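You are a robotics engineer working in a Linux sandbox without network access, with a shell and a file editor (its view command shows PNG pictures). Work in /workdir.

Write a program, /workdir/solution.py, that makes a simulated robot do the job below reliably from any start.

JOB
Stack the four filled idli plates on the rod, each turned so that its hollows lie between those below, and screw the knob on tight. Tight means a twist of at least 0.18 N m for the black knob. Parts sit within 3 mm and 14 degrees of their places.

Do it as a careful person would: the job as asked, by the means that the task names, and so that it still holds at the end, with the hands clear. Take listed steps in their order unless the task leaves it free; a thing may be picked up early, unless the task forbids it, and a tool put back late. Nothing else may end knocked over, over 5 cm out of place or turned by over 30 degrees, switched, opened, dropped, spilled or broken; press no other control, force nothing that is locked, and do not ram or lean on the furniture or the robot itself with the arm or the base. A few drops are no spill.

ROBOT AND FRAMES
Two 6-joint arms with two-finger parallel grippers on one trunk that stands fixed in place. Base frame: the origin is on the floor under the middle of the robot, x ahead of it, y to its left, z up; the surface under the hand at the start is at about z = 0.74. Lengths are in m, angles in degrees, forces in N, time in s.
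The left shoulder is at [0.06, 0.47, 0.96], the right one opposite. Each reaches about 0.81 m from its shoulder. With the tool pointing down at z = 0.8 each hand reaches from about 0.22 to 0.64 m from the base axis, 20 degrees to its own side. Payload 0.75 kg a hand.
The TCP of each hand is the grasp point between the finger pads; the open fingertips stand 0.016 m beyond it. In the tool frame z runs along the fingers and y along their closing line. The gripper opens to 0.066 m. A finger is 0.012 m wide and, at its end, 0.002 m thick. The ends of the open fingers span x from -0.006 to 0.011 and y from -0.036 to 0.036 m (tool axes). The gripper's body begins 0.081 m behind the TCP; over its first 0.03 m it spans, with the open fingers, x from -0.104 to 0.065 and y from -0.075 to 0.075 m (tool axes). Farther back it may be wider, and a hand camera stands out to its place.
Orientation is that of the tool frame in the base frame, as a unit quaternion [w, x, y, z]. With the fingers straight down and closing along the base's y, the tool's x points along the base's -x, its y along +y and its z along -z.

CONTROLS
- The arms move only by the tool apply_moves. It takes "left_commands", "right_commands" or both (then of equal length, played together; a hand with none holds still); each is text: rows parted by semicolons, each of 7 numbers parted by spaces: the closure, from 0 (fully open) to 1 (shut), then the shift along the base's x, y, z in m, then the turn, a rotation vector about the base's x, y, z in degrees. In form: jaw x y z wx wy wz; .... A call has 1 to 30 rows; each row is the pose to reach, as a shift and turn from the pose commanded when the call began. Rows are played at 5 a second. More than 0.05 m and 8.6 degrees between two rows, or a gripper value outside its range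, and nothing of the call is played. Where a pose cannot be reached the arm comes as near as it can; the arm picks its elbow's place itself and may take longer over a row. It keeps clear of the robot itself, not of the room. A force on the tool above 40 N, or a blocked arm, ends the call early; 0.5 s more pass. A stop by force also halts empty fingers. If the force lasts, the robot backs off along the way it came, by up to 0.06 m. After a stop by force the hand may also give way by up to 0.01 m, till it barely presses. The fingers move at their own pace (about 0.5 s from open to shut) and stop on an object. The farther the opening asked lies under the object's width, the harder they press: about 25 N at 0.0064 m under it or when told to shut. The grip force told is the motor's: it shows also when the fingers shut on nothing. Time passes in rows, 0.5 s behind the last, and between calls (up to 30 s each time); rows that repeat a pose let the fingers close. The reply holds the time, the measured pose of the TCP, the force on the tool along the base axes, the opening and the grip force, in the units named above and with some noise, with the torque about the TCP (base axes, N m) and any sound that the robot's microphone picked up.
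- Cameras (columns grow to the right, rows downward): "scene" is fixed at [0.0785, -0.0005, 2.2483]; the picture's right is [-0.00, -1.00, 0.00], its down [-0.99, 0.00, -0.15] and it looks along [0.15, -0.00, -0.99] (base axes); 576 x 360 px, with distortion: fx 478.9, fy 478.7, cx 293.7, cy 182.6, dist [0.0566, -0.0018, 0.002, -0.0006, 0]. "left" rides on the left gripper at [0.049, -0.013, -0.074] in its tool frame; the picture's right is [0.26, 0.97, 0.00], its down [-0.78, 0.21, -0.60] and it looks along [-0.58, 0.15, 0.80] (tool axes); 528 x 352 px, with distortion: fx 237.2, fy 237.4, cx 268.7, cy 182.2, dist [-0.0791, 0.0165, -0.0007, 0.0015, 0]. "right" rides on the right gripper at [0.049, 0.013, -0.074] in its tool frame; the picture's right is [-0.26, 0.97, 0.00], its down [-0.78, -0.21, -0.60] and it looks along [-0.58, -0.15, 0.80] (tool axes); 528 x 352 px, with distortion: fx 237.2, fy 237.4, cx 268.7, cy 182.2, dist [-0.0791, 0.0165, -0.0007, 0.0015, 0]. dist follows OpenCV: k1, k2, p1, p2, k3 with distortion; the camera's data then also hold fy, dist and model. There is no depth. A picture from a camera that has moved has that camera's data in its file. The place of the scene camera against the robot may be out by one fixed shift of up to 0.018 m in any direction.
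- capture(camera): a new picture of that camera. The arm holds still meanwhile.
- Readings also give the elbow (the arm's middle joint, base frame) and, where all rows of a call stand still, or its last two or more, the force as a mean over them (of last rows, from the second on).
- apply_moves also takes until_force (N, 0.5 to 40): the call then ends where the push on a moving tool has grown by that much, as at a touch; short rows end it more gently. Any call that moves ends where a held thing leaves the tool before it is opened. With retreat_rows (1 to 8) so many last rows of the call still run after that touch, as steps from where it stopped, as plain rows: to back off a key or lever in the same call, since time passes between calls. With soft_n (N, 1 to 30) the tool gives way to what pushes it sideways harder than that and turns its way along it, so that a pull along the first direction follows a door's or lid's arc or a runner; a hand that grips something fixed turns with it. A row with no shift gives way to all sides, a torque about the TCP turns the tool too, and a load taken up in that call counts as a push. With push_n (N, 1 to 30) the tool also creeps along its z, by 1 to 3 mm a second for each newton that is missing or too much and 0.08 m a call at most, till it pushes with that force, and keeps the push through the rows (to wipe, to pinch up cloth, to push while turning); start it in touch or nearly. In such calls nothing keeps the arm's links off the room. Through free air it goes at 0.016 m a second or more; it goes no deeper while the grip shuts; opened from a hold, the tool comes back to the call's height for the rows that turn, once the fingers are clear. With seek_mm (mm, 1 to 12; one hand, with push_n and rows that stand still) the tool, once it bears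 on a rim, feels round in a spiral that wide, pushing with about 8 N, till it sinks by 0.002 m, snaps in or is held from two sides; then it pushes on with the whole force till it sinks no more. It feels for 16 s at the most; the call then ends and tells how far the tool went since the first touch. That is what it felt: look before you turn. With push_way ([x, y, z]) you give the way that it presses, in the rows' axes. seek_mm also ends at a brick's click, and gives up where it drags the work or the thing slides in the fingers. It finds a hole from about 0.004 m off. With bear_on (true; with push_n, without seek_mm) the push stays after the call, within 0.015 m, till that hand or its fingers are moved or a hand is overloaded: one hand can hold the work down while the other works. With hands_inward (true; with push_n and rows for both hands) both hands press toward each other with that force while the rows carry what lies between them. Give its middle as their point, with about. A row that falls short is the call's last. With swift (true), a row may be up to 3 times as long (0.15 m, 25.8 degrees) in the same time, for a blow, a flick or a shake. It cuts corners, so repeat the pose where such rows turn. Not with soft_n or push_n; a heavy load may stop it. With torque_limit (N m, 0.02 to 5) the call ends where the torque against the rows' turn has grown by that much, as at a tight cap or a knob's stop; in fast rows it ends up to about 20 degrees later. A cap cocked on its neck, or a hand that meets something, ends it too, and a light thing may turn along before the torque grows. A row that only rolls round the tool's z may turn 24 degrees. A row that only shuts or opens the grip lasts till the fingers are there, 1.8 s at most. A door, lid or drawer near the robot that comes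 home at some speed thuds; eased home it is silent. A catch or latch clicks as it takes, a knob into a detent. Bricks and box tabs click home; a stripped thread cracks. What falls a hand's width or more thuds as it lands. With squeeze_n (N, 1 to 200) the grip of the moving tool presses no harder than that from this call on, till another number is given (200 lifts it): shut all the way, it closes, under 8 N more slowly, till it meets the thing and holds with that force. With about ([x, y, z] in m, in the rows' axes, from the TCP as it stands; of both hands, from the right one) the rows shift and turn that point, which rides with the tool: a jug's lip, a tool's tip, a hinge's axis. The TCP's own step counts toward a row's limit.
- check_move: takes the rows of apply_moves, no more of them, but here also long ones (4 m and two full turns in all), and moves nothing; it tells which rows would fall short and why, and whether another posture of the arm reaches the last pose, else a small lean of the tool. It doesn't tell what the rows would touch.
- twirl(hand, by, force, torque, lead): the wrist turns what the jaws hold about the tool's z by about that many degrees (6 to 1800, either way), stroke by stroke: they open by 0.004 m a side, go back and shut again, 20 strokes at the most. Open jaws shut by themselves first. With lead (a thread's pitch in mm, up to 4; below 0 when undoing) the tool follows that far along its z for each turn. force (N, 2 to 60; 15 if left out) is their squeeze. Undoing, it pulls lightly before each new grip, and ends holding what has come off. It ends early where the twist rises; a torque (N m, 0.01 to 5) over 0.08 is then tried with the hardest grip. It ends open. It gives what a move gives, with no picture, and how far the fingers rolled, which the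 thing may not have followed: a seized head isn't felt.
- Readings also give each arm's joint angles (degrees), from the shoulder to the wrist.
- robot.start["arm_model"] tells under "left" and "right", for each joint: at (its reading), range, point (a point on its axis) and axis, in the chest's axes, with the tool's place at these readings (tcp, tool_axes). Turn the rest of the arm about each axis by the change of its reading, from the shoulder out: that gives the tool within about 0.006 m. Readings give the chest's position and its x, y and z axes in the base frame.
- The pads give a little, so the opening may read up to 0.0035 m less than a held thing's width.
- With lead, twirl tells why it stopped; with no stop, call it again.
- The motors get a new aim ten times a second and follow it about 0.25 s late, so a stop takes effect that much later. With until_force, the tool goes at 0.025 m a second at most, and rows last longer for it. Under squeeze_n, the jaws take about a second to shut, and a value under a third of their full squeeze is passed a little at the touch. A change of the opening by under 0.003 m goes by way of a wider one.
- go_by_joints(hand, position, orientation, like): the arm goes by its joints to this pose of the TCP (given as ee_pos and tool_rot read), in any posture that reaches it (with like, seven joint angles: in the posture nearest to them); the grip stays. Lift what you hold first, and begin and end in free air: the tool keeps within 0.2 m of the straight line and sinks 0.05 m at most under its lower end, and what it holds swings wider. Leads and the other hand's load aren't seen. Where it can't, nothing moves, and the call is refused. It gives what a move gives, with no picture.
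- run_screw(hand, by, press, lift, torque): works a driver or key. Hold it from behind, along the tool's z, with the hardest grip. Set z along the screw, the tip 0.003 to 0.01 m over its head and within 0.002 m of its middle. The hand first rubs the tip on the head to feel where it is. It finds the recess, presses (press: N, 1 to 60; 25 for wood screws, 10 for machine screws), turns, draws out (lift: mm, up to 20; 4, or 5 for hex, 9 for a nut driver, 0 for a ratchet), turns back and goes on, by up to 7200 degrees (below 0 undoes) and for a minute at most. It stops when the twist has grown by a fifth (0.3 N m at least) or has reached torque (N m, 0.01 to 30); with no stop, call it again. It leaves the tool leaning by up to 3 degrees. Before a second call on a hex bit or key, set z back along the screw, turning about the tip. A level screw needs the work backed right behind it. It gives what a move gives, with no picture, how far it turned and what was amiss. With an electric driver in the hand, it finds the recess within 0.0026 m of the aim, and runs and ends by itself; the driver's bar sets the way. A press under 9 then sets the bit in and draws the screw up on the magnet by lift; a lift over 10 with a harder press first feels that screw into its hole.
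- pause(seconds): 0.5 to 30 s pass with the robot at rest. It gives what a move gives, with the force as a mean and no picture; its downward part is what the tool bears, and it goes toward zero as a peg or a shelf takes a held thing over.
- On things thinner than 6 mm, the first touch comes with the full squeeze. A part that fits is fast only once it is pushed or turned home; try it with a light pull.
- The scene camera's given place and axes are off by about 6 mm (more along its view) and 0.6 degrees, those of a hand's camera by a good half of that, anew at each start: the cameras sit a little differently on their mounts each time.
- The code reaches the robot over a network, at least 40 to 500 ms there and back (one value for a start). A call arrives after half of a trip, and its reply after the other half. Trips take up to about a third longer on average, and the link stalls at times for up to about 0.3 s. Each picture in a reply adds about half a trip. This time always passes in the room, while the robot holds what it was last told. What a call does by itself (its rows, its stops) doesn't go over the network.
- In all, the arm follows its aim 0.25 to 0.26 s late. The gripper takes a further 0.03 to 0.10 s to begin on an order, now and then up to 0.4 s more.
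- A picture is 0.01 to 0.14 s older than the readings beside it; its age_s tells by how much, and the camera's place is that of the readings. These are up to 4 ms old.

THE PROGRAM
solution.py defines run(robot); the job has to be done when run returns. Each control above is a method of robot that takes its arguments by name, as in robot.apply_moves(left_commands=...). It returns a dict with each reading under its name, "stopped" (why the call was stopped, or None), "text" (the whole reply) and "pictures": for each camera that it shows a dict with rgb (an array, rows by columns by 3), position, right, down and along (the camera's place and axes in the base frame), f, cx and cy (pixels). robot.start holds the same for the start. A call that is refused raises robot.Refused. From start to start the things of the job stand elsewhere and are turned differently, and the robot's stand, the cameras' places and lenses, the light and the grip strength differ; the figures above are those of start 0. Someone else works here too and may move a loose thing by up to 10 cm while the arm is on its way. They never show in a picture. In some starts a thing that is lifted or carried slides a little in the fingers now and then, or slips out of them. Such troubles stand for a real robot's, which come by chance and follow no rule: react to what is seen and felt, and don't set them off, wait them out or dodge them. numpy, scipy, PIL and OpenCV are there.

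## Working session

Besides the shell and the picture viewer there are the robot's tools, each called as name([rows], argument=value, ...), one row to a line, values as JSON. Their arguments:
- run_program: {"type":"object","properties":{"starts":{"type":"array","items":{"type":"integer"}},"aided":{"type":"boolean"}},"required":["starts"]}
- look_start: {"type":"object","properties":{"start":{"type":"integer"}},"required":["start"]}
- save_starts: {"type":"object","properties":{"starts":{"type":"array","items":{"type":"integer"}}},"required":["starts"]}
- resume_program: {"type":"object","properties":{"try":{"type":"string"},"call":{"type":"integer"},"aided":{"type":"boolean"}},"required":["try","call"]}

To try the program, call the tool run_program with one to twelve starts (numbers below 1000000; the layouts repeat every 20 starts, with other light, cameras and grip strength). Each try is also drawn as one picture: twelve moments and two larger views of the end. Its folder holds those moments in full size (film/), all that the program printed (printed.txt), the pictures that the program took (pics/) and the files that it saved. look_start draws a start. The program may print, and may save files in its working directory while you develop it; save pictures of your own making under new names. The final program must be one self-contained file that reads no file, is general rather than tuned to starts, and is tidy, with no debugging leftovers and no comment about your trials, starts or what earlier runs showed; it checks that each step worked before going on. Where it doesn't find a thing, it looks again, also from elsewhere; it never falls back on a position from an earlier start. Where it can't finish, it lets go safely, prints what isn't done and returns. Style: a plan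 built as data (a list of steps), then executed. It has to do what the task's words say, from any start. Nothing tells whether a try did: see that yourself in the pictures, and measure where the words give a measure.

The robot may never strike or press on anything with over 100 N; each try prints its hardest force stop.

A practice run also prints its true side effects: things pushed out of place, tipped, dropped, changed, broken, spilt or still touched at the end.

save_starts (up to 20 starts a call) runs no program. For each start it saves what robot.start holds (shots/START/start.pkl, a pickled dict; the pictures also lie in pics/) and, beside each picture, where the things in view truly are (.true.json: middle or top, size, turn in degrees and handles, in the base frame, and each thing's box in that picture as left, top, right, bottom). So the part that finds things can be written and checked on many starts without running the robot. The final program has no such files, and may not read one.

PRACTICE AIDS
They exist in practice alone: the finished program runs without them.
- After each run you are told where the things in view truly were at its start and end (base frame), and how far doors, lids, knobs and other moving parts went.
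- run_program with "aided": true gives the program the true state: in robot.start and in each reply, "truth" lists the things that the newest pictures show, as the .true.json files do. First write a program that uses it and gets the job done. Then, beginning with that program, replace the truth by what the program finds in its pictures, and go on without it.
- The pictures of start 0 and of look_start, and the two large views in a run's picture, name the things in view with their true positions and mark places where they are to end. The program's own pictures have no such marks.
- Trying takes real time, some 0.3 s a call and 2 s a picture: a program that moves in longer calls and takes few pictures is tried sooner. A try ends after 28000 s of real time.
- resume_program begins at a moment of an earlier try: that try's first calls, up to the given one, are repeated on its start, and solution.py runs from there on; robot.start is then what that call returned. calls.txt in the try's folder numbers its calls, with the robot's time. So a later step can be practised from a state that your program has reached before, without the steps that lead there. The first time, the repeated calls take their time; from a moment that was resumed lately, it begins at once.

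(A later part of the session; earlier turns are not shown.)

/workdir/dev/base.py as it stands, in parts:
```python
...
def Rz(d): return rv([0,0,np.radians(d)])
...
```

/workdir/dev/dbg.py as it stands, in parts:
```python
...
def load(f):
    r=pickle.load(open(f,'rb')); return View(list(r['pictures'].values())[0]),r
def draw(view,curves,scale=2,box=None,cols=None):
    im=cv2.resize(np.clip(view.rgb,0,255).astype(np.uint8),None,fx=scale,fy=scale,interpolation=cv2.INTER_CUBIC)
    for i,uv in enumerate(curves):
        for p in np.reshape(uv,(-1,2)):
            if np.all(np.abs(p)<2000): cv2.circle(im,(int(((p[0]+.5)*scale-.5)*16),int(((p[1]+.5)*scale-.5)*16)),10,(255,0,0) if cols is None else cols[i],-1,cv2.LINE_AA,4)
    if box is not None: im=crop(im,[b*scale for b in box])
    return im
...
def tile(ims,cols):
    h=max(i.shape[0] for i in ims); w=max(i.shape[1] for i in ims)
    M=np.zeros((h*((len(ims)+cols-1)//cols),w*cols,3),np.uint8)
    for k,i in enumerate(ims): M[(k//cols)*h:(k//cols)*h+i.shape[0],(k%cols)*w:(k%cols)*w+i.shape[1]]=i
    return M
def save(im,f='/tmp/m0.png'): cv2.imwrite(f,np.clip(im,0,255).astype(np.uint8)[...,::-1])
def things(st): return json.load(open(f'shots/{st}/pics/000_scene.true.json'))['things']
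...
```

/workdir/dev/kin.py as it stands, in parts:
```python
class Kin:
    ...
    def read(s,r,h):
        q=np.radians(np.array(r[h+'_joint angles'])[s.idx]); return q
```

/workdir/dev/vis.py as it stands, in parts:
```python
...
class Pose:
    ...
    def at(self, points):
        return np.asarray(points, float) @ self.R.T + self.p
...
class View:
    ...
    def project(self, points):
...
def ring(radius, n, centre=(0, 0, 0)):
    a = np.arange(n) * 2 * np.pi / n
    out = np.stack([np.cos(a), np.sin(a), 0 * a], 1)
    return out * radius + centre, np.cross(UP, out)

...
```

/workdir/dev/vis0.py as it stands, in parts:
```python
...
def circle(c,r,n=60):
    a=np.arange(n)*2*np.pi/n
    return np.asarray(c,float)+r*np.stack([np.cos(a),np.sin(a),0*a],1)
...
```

View /tmp/m0.png

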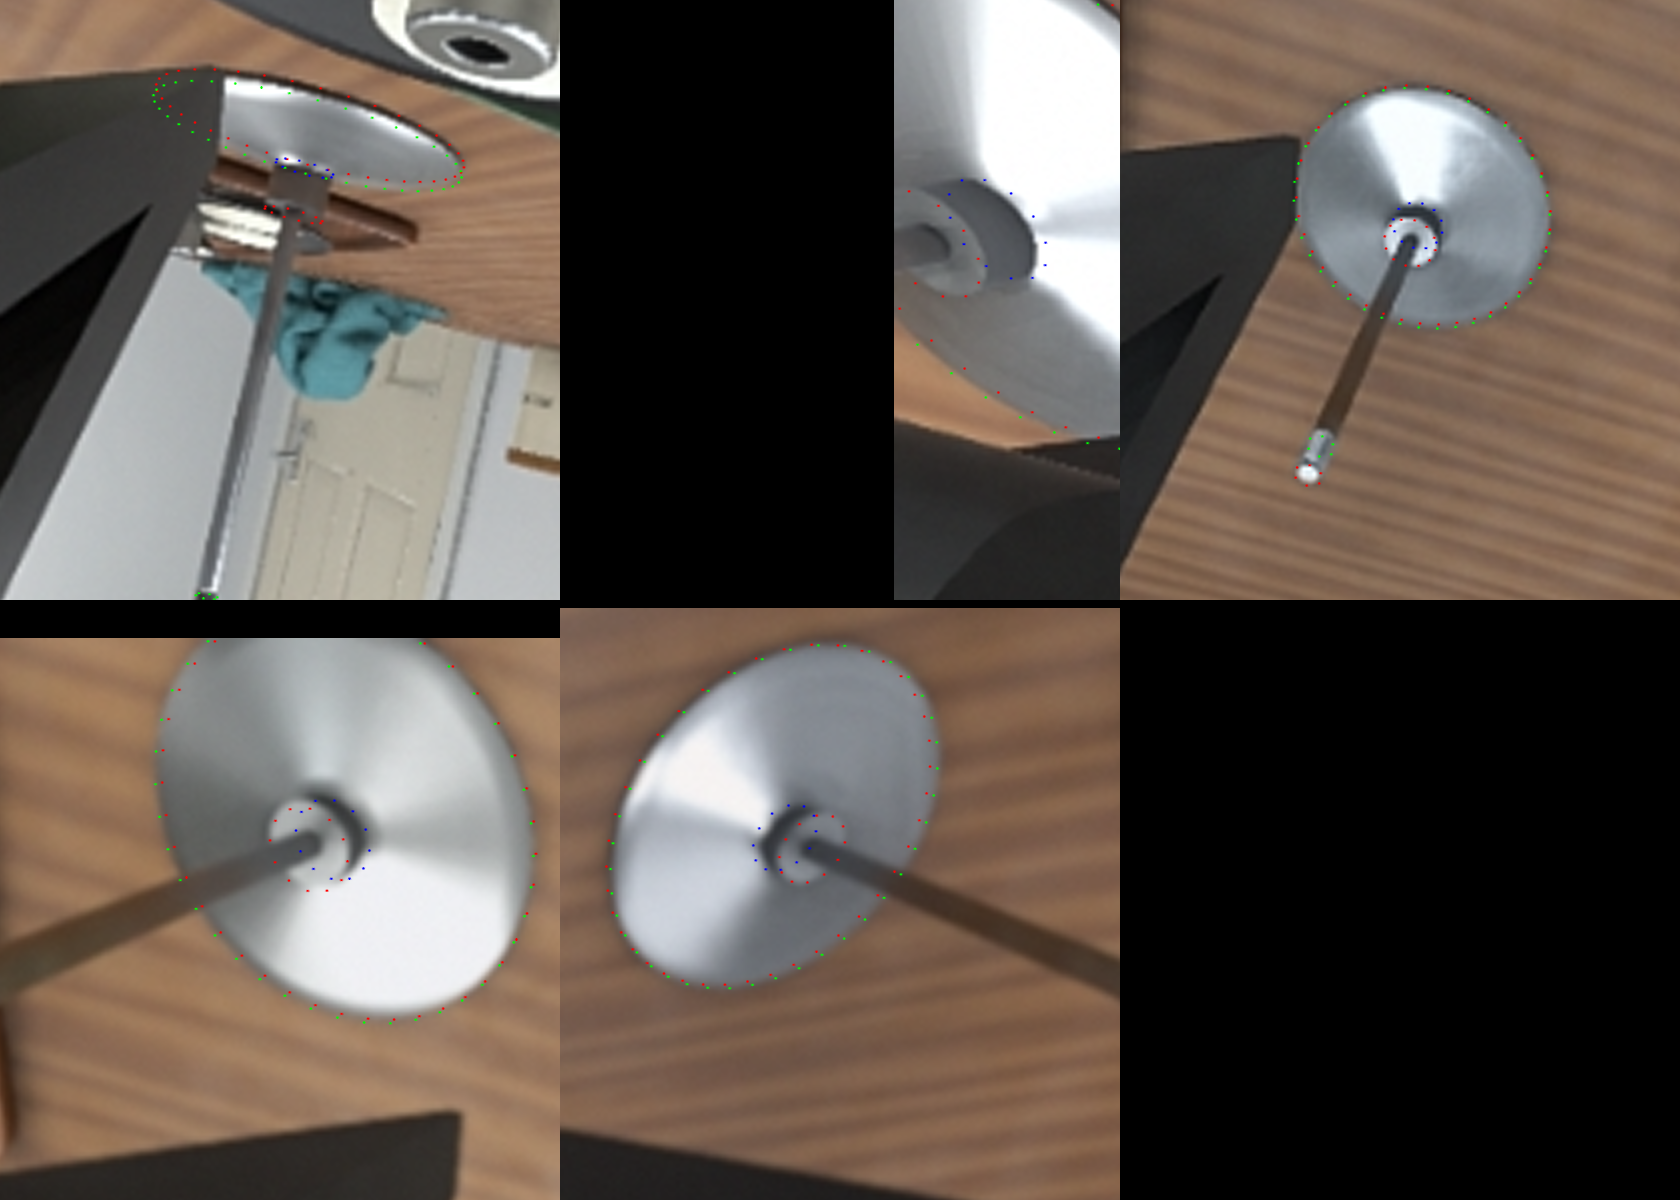

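```bash
cd /workdir; sed -n '1,/print(len(obs)/p' /tmp/t.py > dev/recam.py; cat > /tmp/t.py <<'EOF'
exec(open('dev/recam.py').read())
ims=[]
for st,v in [(3,load('runs/003_start3/snap_07_right_knob.pkl')[0]),(3,load('runs/003_start3/snap_08_right_knob_side.pkl')[0]),(3,load('runs/003_start3/snap_05_left_rodall.pkl')[0])][:2]:
    recam(v,st); t=[t for t in things(st) if 'knob' in t['name']][0]; c=np.array(t['centre']); c[2]=0.744
    P=Pose(c,Rz(t['yaw']))
    cur=[v.project(P.at(ring(r,n,[0,0,z])[0])) for r,z,n in ((0.011,0,30),(0.016,0.013,10),(0.016,0.028,10),(0.008,0.032,10))]
    u=v.project(c+[0,0,0.02]); v.rgb=255*(v.rgb/255)**0.6; im=draw(v,[],8,(u[0]-50,u[1]-50,u[0]+50,u[1]+50))
    for cu,col in zip(cur,[(255,0,0),(0,255,0),(0,0,255),(255,255,0)]):
        for p in cu: cv2.circle(im,tuple(int(x) for x in (p+.5)*8-.5-np.round((u-50)*8)),3,col,-1)
    ims.append(im)
save(tile(ims,2))
EOF
python3 /tmp/t.py
```

```text
Traceback (most recent call last):
  File "/tmp/t.py", line 4, in <module>
    recam(v,st); t=[t for t in things(st) if 'knob' in t['name']][0]; c=np.array(t['centre']); c[2]=0.744
    ~~~~~^^^^^^
  File "<string>", line 15, in recam
  File "<string>", line 14, in res
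ValueError: need at least one array to concatenate
```

View /tmp/m0.png

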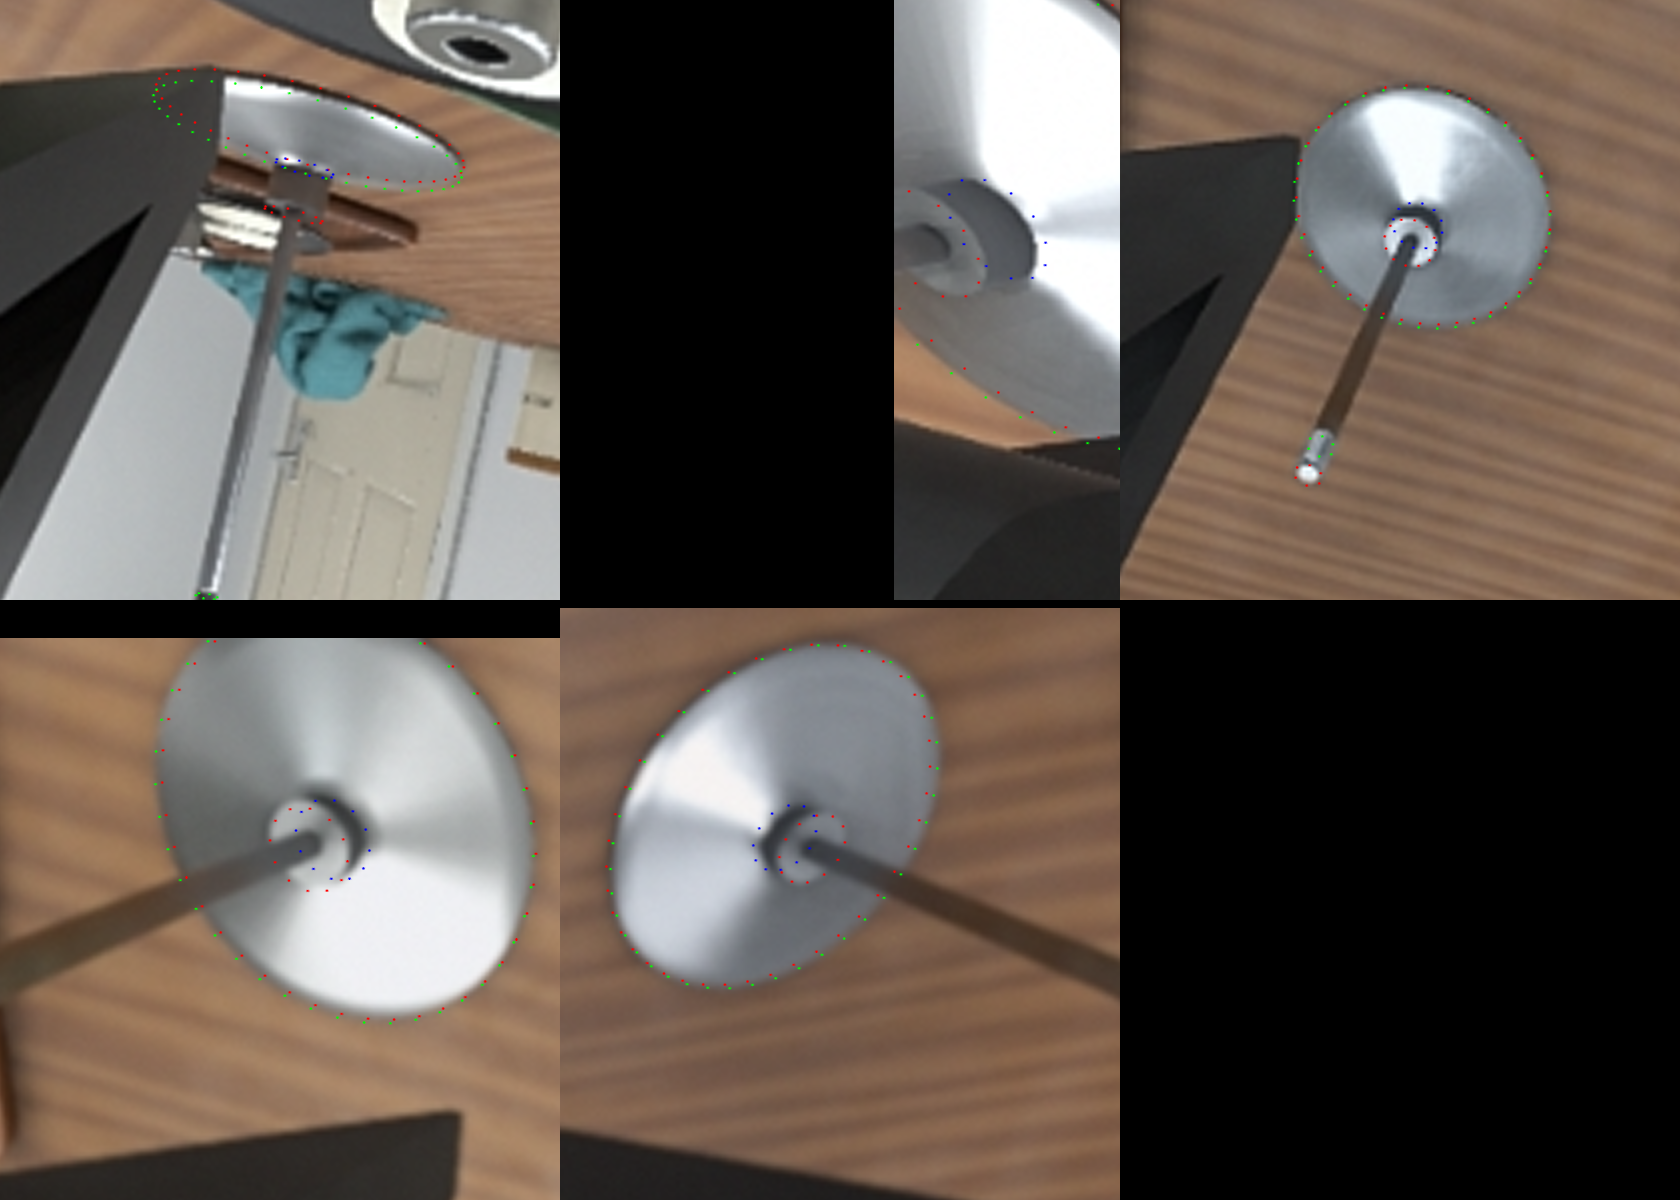

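```bash
cd /workdir; ls; ls dev runs; wc -l dev/*.py; cat dev/base.py dev/kin.py
```

```text
dev
pics
runs
shots
solution.py
start0
dev:
all.py
base.py
dbg.py
e1.py
e2.py
e3.py
finger.pkl
fit1.py
fitfinger.py
kin.py
mont.py
recam.py
rig2.py
vis.py
vis0.py

runs:
002_start3
003_start3
004_start3
004_start6
005_start14
006_start15
    1 dev/all.py
   50 dev/base.py
   22 dev/dbg.py
   25 dev/e1.py
   18 dev/e2.py
   32 dev/e3.py
   29 dev/fit1.py
   64 dev/fitfinger.py
   35 dev/kin.py
   10 dev/mont.py
   15 dev/recam.py
   25 dev/rig2.py
  150 dev/vis.py
   51 dev/vis0.py
  527 total
import numpy as np, pickle, time
from scipy.spatial.transform import Rotation as Rot

def unit(v):
    v=np.asarray(v,float); return v/np.linalg.norm(v)
def quat_to_R(q): return Rot.from_quat([q[1],q[2],q[3],q[0]]).as_matrix()
def R_to_quat(R):
    q=Rot.from_matrix(R).as_quat(); return [q[3],q[0],q[1],q[2]]
def rv(v): return Rot.from_rotvec(v).as_matrix()
def Rz(d): return rv([0,0,np.radians(d)])
DOWN=np.diag([-1.,1.,-1.])
def tool_R(az,tilt,roll=0):
    """fingers point down, leaning by tilt toward azimuth az"""
    return Rz(az)@rv([0,-np.radians(tilt),0])@DOWN@Rz(roll)

class Rig:
    def __init__(s,robot):
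        s.robot=robot; s.last=robot.start; s.jaw={'left':0.,'right':0.}; s.n=0; s.log=[]
    def pose(s,h): return np.array(s.last[h+'_ee_pos']),quat_to_R(s.last[h+'_tool_rot'])
    def call(s,name,**kw):
        r=getattr(s.robot,name)(**kw)
        if 'left_ee_pos' in r: s.last=r
        s.log.append((name,kw,{k:v for k,v in r.items() if k!='pictures'},list(r.get('pictures',{}) or {})))
        return r
    def step(s,h,dp,dr=(0,0,0),jaw=None,v=0.03,w=7,hold=0,**kw):
        dp=np.asarray(dp,float); dr=np.asarray(dr,float)
        if jaw is not None: s.jaw[h]=jaw
        n=int(max(1,np.ceil(np.linalg.norm(dp)/v),np.ceil(np.linalg.norm(dr)/w)))
        parts=int(np.ceil(n/(30-hold))); n=int(np.ceil(n/parts))
        for p in range(parts):
            rows=[[s.jaw[h],*(dp/parts*(i+1)/n),*(dr/parts*(i+1)/n)] for i in range(n)]
            rows+= [rows[-1]]*hold
            r=s.call('apply_moves',**{h+'_commands':';'.join(' '.join('%.5f'%x for x in row) for row in rows)},**kw)
            if r['stopped']: print('stopped',r['stopped']); break
        return r
    def goto(s,h,p,R,it=1,**kw):
        for i in range(it):
            p0,R0=s.pose(h)
            r=s.step(h,np.asarray(p)-p0,np.degrees(Rot.from_matrix(R@R0.T).as_rotvec()),**kw)
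        p0,R0=s.pose(h)
        print(h,'err mm',np.round((p0-p)*1000,1),'deg',np.round(np.degrees(Rot.from_matrix(R0@R.T).as_rotvec()),1),'F',r[h+'_wrist_force'],'q',r[h+'_joint angles'])
        return r
    def snap(s,cam,tag):
        r=s.call('capture',camera=cam)
        pickle.dump(r,open('snap_%02d_%s_%s.pkl'%(s.n,cam,tag),'wb')); s.n+=1
        return r
    def save(s): pickle.dump(s.log,open('log.pkl','wb'))
def truth(r,name):
    t=r['truth']; t=t['things'] if isinstance(t,dict) else t
    return [x for x in t if x['name']==name]
class Kin:
    def __init__(s,start,h):
        m=start['arm_model'][h]; s.idx=[i for i,a in enumerate(m['axis']) if np.linalg.norm(a)>0.5]
        C=np.array(start['chest axes']).T; c=np.array(start['chest position'])
        s.q0=np.radians(np.array(m['at'])[s.idx]); s.ax=np.array([unit(C@m['axis'][i]) for i in s.idx]); s.pt=np.array([c+C@m['point'][i] for i in s.idx])
        s.lim=np.radians(np.array(m['range'])[s.idx]); s.p0=c+C@m['tcp']
        u,_,vt=np.linalg.svd(C@np.array(m['tool_axes']).T); s.R0=u@vt
        s.p0,s.R0,J,s.pt=s.fk(np.zeros(6),True); s.ax=J[3:].T.copy(); s.q0=np.zeros(6)
    def fk(s,q,jac=False):
        R=np.eye(3); t=np.zeros(3); A=[];P=[]
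        for a,p,d in zip(s.ax,s.pt,q-s.q0):
            A.append(R@a); P.append(R@p+t)
            Ri=rv(a*d); t=R@(p-Ri@p)+t; R=R@Ri
        p=R@s.p0+t
        if not jac: return p,R@s.R0
        A=np.array(A);P=np.array(P)
        return p,R@s.R0,np.vstack([np.cross(A,p-P).T,A.T]),P
    def ik(s,p,R):
        S,E,W=s.pt[1],s.pt[2],s.pt[4]
        w=p+R@s.R0.T@(W-s.p0)-S
        l1,l2,d=np.linalg.norm(E-S),np.linalg.norm(W-E),np.linalg.norm(w)
        if not abs(l1-l2)<d<l1+l2: return None
        sg=np.sign([s.ax[0,2],s.ax[1,1],s.ax[2,1],s.ax[3,2],s.ax[4,1],s.ax[5,2]])
        el=lambda v:np.arctan2(v[2],v[0])
        az=np.arctan2(w[1],w[0]); up=np.arcsin(w[2]/d)
        e1=up+np.arccos((l1*l1+d*d-l2*l2)/(2*l1*d)); e2=up-np.arccos((l2*l2+d*d-l1*l1)/(2*l2*d))
        a=el(E-S)-e1; b=el(W-E)-e2
        M=(rv([0,0,az])@rv([0,b,0])).T@R@s.R0.T
        q5=np.arccos(np.clip(M[2,2],-1,1)); q4=np.arctan2(M[1,2],M[0,2]); q6=np.arctan2(M[2,1],-M[2,0])
        q=sg*np.array([az,a,b-a,q4,q5,q6]); q[2]%=2*np.pi
        for i in range(2):
            p1,R1,J,_=s.fk(q,True); q=q+np.linalg.solve(J.T@J+1e-6*np.eye(6),J.T@np.r_[p-p1,Rot.from_matrix(R@R1.T).as_rotvec()])
        return q
    def read(s,r,h):
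        q=np.radians(np.array(r[h+'_joint angles'])[s.idx]); return q
```

```bash
cd /workdir; cat dev/vis.py dev/rig2.py dev/e3.py dev/dbg.py dev/all.py
```

```text
import cv2
from scipy import ndimage

TABLE_Z = 0.74
UP = np.array([0.0, 0.0, 1.0])
PLATE_R, HOLLOW_R, HOLLOW_AT = 0.082, 0.0271, 0.0491
HUB_R, HUB_TOP, HUB_FOOT = 0.0105, 0.022, 0.014
PLATE_Z = 0.758

class Pose:
    def __init__(self, p, R=np.eye(3)):
        self.p, self.R = np.array(p, float), np.array(R, float)
    def __matmul__(self, other):
        return Pose(self.at(other.p), self.R @ other.R)
    def at(self, points):
        return np.asarray(points, float) @ self.R.T + self.p
    def inv(self):
        return Pose(-self.R.T @ self.p, self.R.T)
    def moved(self, twist):
        return Pose(self.p + twist[:3], rv(twist[3:6]) @ self.R)
    def twist_to(self, other):
        return np.r_[other.p - self.p, Rot.from_matrix(other.R @ self.R.T).as_rotvec()]
    @property
    def axis(self):
        return self.R[:, 2]
    @property
    def yaw(self):
        return np.degrees(np.arctan2(self.R[1, 0], self.R[0, 0]))

class View:
    def __init__(self, picture):
        rgb = np.asarray(picture["rgb"], np.float32)
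        self.rgb = rgb
        self.grey = rgb.mean(2)
        u, _, vt = np.linalg.svd(np.array([picture[k] for k in ("right", "down", "along")], float).T)
        self.pose = Pose(picture["position"], u @ vt)
        f = picture["f"]
        self.K = np.array([[f, 0, picture["cx"]], [0, picture.get("fy", f), picture["cy"]], [0, 0, 1.0]])
        self.dist = np.array(picture.get("dist", np.zeros(5)), float)

    def project(self, points):
        c = (np.asarray(points, float) - self.pose.p) @ self.pose.R
        x, y = (c[..., i] / np.maximum(c[..., 2], 1e-3) for i in (0, 1))
        k1, k2, p1, p2, k3 = self.dist
        r2 = np.minimum(x * x + y * y, 3.0)
        k = 1 + r2 * (k1 + r2 * (k2 + r2 * k3))
        xd = x * k + 2 * p1 * x * y + p2 * (r2 + 2 * x * x)
        yd = y * k + p1 * (r2 + 2 * y * y) + 2 * p2 * x * y
        return np.stack([xd, yd], -1) * self.K[[0, 1], [0, 1]] + self.K[:2, 2]

    def ray(self, pixel):
        pixel = np.asarray(pixel, float)
        xy = cv2.undistortPointsIter(pixel.reshape(-1, 1, 2), self.K, self.dist, None, None, (3, 30, 1e-9)).reshape(pixel.shape)
        d = np.concatenate([xy, np.ones(pixel.shape[:-1] + (1,))], -1) @ self.pose.R.T
        return d / np.linalg.norm(d, axis=-1, keepdims=True)

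    def inside(self, pixels, margin=0):
        h, w = self.grey.shape
        return ((pixels >= margin) & (pixels <= np.array([w, h]) - 1 - margin)).all(-1)

    def sample(self, image, pixels):
        px = pixels.astype(np.float32)
        return cv2.remap(image, px[..., 0], px[..., 1], cv2.INTER_LINEAR, borderMode=cv2.BORDER_REPLICATE)

def grid(centre, half, step):
    xs, ys = (np.arange(-round(h / step), round(h / step) + 1) * step for h in np.broadcast_to(half, 2))
    x, y = np.meshgrid(xs, ys, indexing="ij")
    return np.stack([x, y, 0 * x], -1) + centre

def correlate(image, kernel):
    return cv2.filter2D(image.astype(np.float32), -1, kernel.astype(np.float32), borderType=cv2.BORDER_REPLICATE)

def peaks(score, spacing, least):
    top = np.argwhere((score == ndimage.maximum_filter(score, spacing)) & (score > least))
    return sorted(map(tuple, top), key=lambda ij: -score[ij])

def ring(radius, n, centre=(0, 0, 0)):
    a = np.arange(n) * 2 * np.pi / n
    out = np.stack([np.cos(a), np.sin(a), 0 * a], 1)
    return out * radius + centre, np.cross(UP, out)

HOLLOWS = [Rz(a) @ [HOLLOW_AT, 0, 0] for a in (0, 90, 180, 270)]

def plate_candidates(view, centre, half, step=0.003):
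    ground = grid(centre, np.add(half, PLATE_R), step)
    pixels = view.project(ground)
    pale = view.sample(view.rgb.min(2), pixels)
    seen = view.inside(pixels)
    if not seen.any():
        return []
    pale = np.where(seen, pale, np.percentile(pale[seen], 25))
    k = grid(np.zeros(3), PLATE_R, step)
    r, a = np.hypot(k[..., 0], k[..., 1]), np.arctan2(k[..., 1], k[..., 0])
    body = (r < PLATE_R - 0.002) & (r > HUB_R + 0.004)
    mean = body / body.sum()
    spread = np.sqrt(np.maximum(correlate(pale ** 2, mean) - correlate(pale, mean) ** 2, 25.0 ** 2))
    yaws = np.arange(0, 90, 7.5)
    scores = []
    for yaw in yaws:
        batter = sum(np.linalg.norm(k - Rz(yaw) @ h, axis=-1) < HOLLOW_R for h in HOLLOWS)
        pattern = (batter - batter[body].mean()) / batter[body].std() * mean
        scores.append(correlate(pale, pattern) / spread)
    best, which = np.max(scores, 0), np.argmax(scores, 0)
    return [(best[ij], Pose(ground[ij], Rz(yaws[which[ij]]))) for ij in peaks(best, int(0.12 / step), 0.3)]

def find_steps(view, image, pixels, normals, reach, signed=True):
    t = np.arange(-reach - 1.5, reach + 1.51, 0.5)
    line = view.sample(image, pixels[:, None] + t[:, None] * normals[:, None])
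    drop = ndimage.gaussian_filter1d(line[:, :-2] - line[:, 2:], 1.0, axis=1)
    if drop.ndim == 3:
        drop = np.linalg.norm(drop, axis=2)
    elif not signed:
        drop = np.abs(drop)
    i = np.arange(len(pixels))
    k = drop[:, 1:-1].argmax(1) + 1
    a, b, c = drop[i, k - 1], drop[i, k], drop[i, k + 1]
    offset = t[1:-1][k] + 0.5 * np.clip(0.5 * (a - c) / np.minimum(a - 2 * b + c, -1e-6), -1, 1)
    return offset, b * (b >= a) * (b >= c) * view.inside(pixels, reach / 2 + 2)

def outward(view, points, tangents):
    pixels = view.project(points)
    t = view.project(points + 1e-4 * tangents) - pixels
    n = np.stack([-t[:, 1], t[:, 0]], 1)
    return pixels, n / (np.linalg.norm(n, axis=1, keepdims=True) + 1e-12)

BATTER_EDGE = [np.vstack(x) for x in zip(*(ring(HOLLOW_R, 64, h) for h in HOLLOWS))]

def fit_plate(view, pose, reaches=(12, 9, 6, 4, 3, 2, 2), prior=(0.03, 0.15)):
    points, tangents = BATTER_EDGE
    start, swell = pose, 0.0
    stiff = np.r_[np.full(3, 1 / prior[0]), 1 / prior[1], 1 / prior[1], 1.0, 2.0]
    scale = min(1.0, view.K[0, 0] * HOLLOW_R / np.linalg.norm(pose.p - view.pose.p) / 25)
    for reach in reaches:
        reach = max(2, round(reach * scale))
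        pixels, normals = outward(view, pose.at(points), tangents @ pose.R.T)
        offset, strength = find_steps(view, view.grey, pixels, normals, reach)
        found = strength > max(12.0, 0.4 * np.percentile(strength, 85))
        target = pixels + offset[:, None] * normals
        miss = lambda x: ((view.project(x.at(points)) - target) * normals).sum(1)
        for _ in range(4):
            e = miss(pose)
            J = np.stack([(miss(pose.moved(d)) - e) / 1e-5 for d in np.eye(6) * 1e-5] + [np.ones(len(e))], 1)
            e = e + swell
            w = found / (1 + (e / max(0.3, reach / 5)) ** 2) / max(1, reach / 2) ** 2
            H = J.T @ (J * w[:, None]) + np.diag(stiff ** 2)
            d = -np.linalg.solve(H, J.T @ (w * e) + stiff ** 2 * np.r_[start.twist_to(pose), swell])
            pose, swell = pose.moved(d), swell + d[6]
    good = found & (np.abs(e) < 0.7)
    pose.info = (swell, np.sqrt(np.mean(e[good] ** 2)) if good.any() else 9, np.sqrt(np.diag(np.linalg.inv(H))))
    return pose, good.mean()
class Rig2(Rig):
    def __init__(s,robot):
        super().__init__(robot); s.K={h:Kin(robot.start,h) for h in ('left','right')}
    def P(s,h): return Pose(*s.pose(h))
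    def shift(s,h,tw,**kw): return s.step(h,tw[:3],np.degrees(tw[3:]),**kw)
    def reach(s,h,T,tol=0.001,atol=0.7,n=5,v=0.03,quiet=False,**kw):
        for i in range(n):
            tw=s.P(h).twist_to(T)
            if np.linalg.norm(tw[:3])<tol and np.degrees(np.linalg.norm(tw[3:]))<atol: break
            r=s.shift(h,tw,v=v if i==0 else min(v,0.003),**kw)
            if r['stopped']: break
        tw=T.twist_to(s.P(h))
        if not quiet: print(h,i,'err',np.round(tw[:3]*1000,1),np.round(np.degrees(tw[3:]),1),'F',s.last[h+'_wrist_force'],'q',s.last[h+'_joint angles'])
    def look(s,cam,tag):
        r=s.call('capture',camera=cam); r=dict(r); r['last']={k:v for k,v in s.last.items() if k not in('pictures','truth')}
        pickle.dump(r,open('snap_%02d_%s_%s.pkl'%(s.n,cam,tag),'wb')); s.n+=1
        return View(r['pictures'][cam])
    def grip(s,h,jaw,**kw): return s.step(h,[0,0,0],jaw=jaw,hold=3,**kw)
def see_plate(v,near,half=0.05):
    c=[fit_plate(v,p) for sc,p in plate_candidates(v,near,half,0.002)[:3]]
    p,g=max(c,key=lambda x:x[1]); print('  plate',np.round(p.p*1000,1),'axis',np.round(np.degrees(p.axis[:2]),1),'yaw %.1f support %.2f'%(p.yaw,g),'rms %.2f'%p.info[1]); return p
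CAM={'left':np.array([0.049,-0.013,-0.074]),'right':np.array([0.049,0.013,-0.074])}
def cam_pose(h,c,R): return Pose(np.asarray(c)-R@CAM[h],R)
def level(p): # rotation taking UP to p's axis
    a=np.cross(UP,p.axis); return rv(a/ max(np.linalg.norm(a),1e-9)*np.arcsin(np.linalg.norm(a)))
def run(robot):
    g=Rig2(robot); h='left'; o='right'
    T=robot.start['truth']
    st=np.array([t for t in T if 'stand' in t['name']][0]['centre']); st[2]=0.74
    pl=np.array(sorted([t['centre'] for t in T if t['name']=='idli plate' and t['centre'][1]>0.1],key=lambda c:c[1])[0]); pl[2]=PLATE_Z
    az=-100; d=Rz(az)@[1,0,0]
    g.reach(h,Pose(pl+[0,0,0.2]-0.03*d,tool_R(az,15)),n=1)
    g.reach(h,Pose(pl+[0,0,0.11]-0.05*d,tool_R(az,30)),n=1)
    P=see_plate(g.look(h,'look'),pl)
    def grasp(P,back,up,tilt=50):
        R=tool_R(az,tilt); return Pose(P.p,level(P))@Pose(UP*(0.014+up)-back*d-0.008*R[:,2],R)
    g.reach(h,grasp(P,0.02,0.05),tol=0.003,atol=1.5)
    P=see_plate(g.look(h,'pre'),P.p,0.03)
    g.reach(h,grasp(P,0,0.02),v=0.01,n=1,jaw=0.3)
    P2,sup=fit_plate(g.look(h,'pre2'),P); print(P2.p-P.p,sup)
    g.reach(o,cam_pose(o,pl+[0.0,-0.13,0.22],tool_R(80,0)),n=1) if 0 else None
    g.reach(h,grasp(P,0,0),v=0.003)
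    P2,sup=fit_plate(g.look(h,'at'),P); print(P2.p-P.p,sup)
    r=g.grip(h,1.0); print(r['left_opening'],r['left_gripper_force'],r['left_wrist_force'])
    v=g.look(h,'gripped'); P2,sup=fit_plate(v,P); print(P2.p-P.p,sup)
    inhand=g.P(h).inv()@P2
    g.reach(h,Pose(g.P(h).p+[0,0,0.08],g.P(h).R),v=0.01,n=2)
    P3,sup=fit_plate(g.look(h,'lifted'),g.P(h)@inhand); print((g.P(h).inv()@P3).p-inhand.p,sup)
    g.reach(h,Pose(g.P(h).p+[0,0,0.16],g.P(h).R),v=0.02,n=2)
    g.reach(h,Pose(st+[0,0,0.27],Rz(15)@g.P(h).R),v=0.02)
    c=(g.P(h)@inhand).p
    for k,(a,dist,dz,tilt,roll) in enumerate([(55,0.24,0.11,35,0),(55,0.22,0.02,50,0),(55,0.2,-0.05,65,0),(55,0.16,-0.09,78,0)]):
        g.reach(o,cam_pose(o,c-Rz(a)@[dist,0,0]+[0,0,dz],tool_R(a+10,tilt,roll)),n=2)
        v=g.look(o,'obs%d'%k)
        if k==0: see_plate(v,c)
    g.look('scene','x')
    g.save()
import glob,json
np.set_printoptions(precision=2,suppress=True,linewidth=200)
def load(f):
    r=pickle.load(open(f,'rb')); return View(list(r['pictures'].values())[0]),r
def draw(view,curves,scale=2,box=None,cols=None):
    im=cv2.resize(np.clip(view.rgb,0,255).astype(np.uint8),None,fx=scale,fy=scale,interpolation=cv2.INTER_CUBIC)
    for i,uv in enumerate(curves):
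        for p in np.reshape(uv,(-1,2)):
            if np.all(np.abs(p)<2000): cv2.circle(im,(int(((p[0]+.5)*scale-.5)*16),int(((p[1]+.5)*scale-.5)*16)),10,(255,0,0) if cols is None else cols[i],-1,cv2.LINE_AA,4)
    if box is not None: im=crop(im,[b*scale for b in box])
    return im
def crop(im,b):
    b=[int(round(x)) for x in b]; P=1500
    return np.pad(im,((P,P),(P,P),(0,0)))[b[1]+P:b[3]+P,b[0]+P:b[2]+P].copy()
def tile(ims,cols):
    h=max(i.shape[0] for i in ims); w=max(i.shape[1] for i in ims)
    M=np.zeros((h*((len(ims)+cols-1)//cols),w*cols,3),np.uint8)
    for k,i in enumerate(ims): M[(k//cols)*h:(k//cols)*h+i.shape[0],(k%cols)*w:(k%cols)*w+i.shape[1]]=i
    return M
def save(im,f='/tmp/m0.png'): cv2.imwrite(f,np.clip(im,0,255).astype(np.uint8)[...,::-1])
def things(st): return json.load(open(f'shots/{st}/pics/000_scene.true.json'))['things']
def start(st): return pickle.load(open(f'shots/{st}/start.pkl','rb'))
for f in ('base','kin','vis','rig2','dbg'): exec(open(f'/workdir/dev/{f}.py').read())
```

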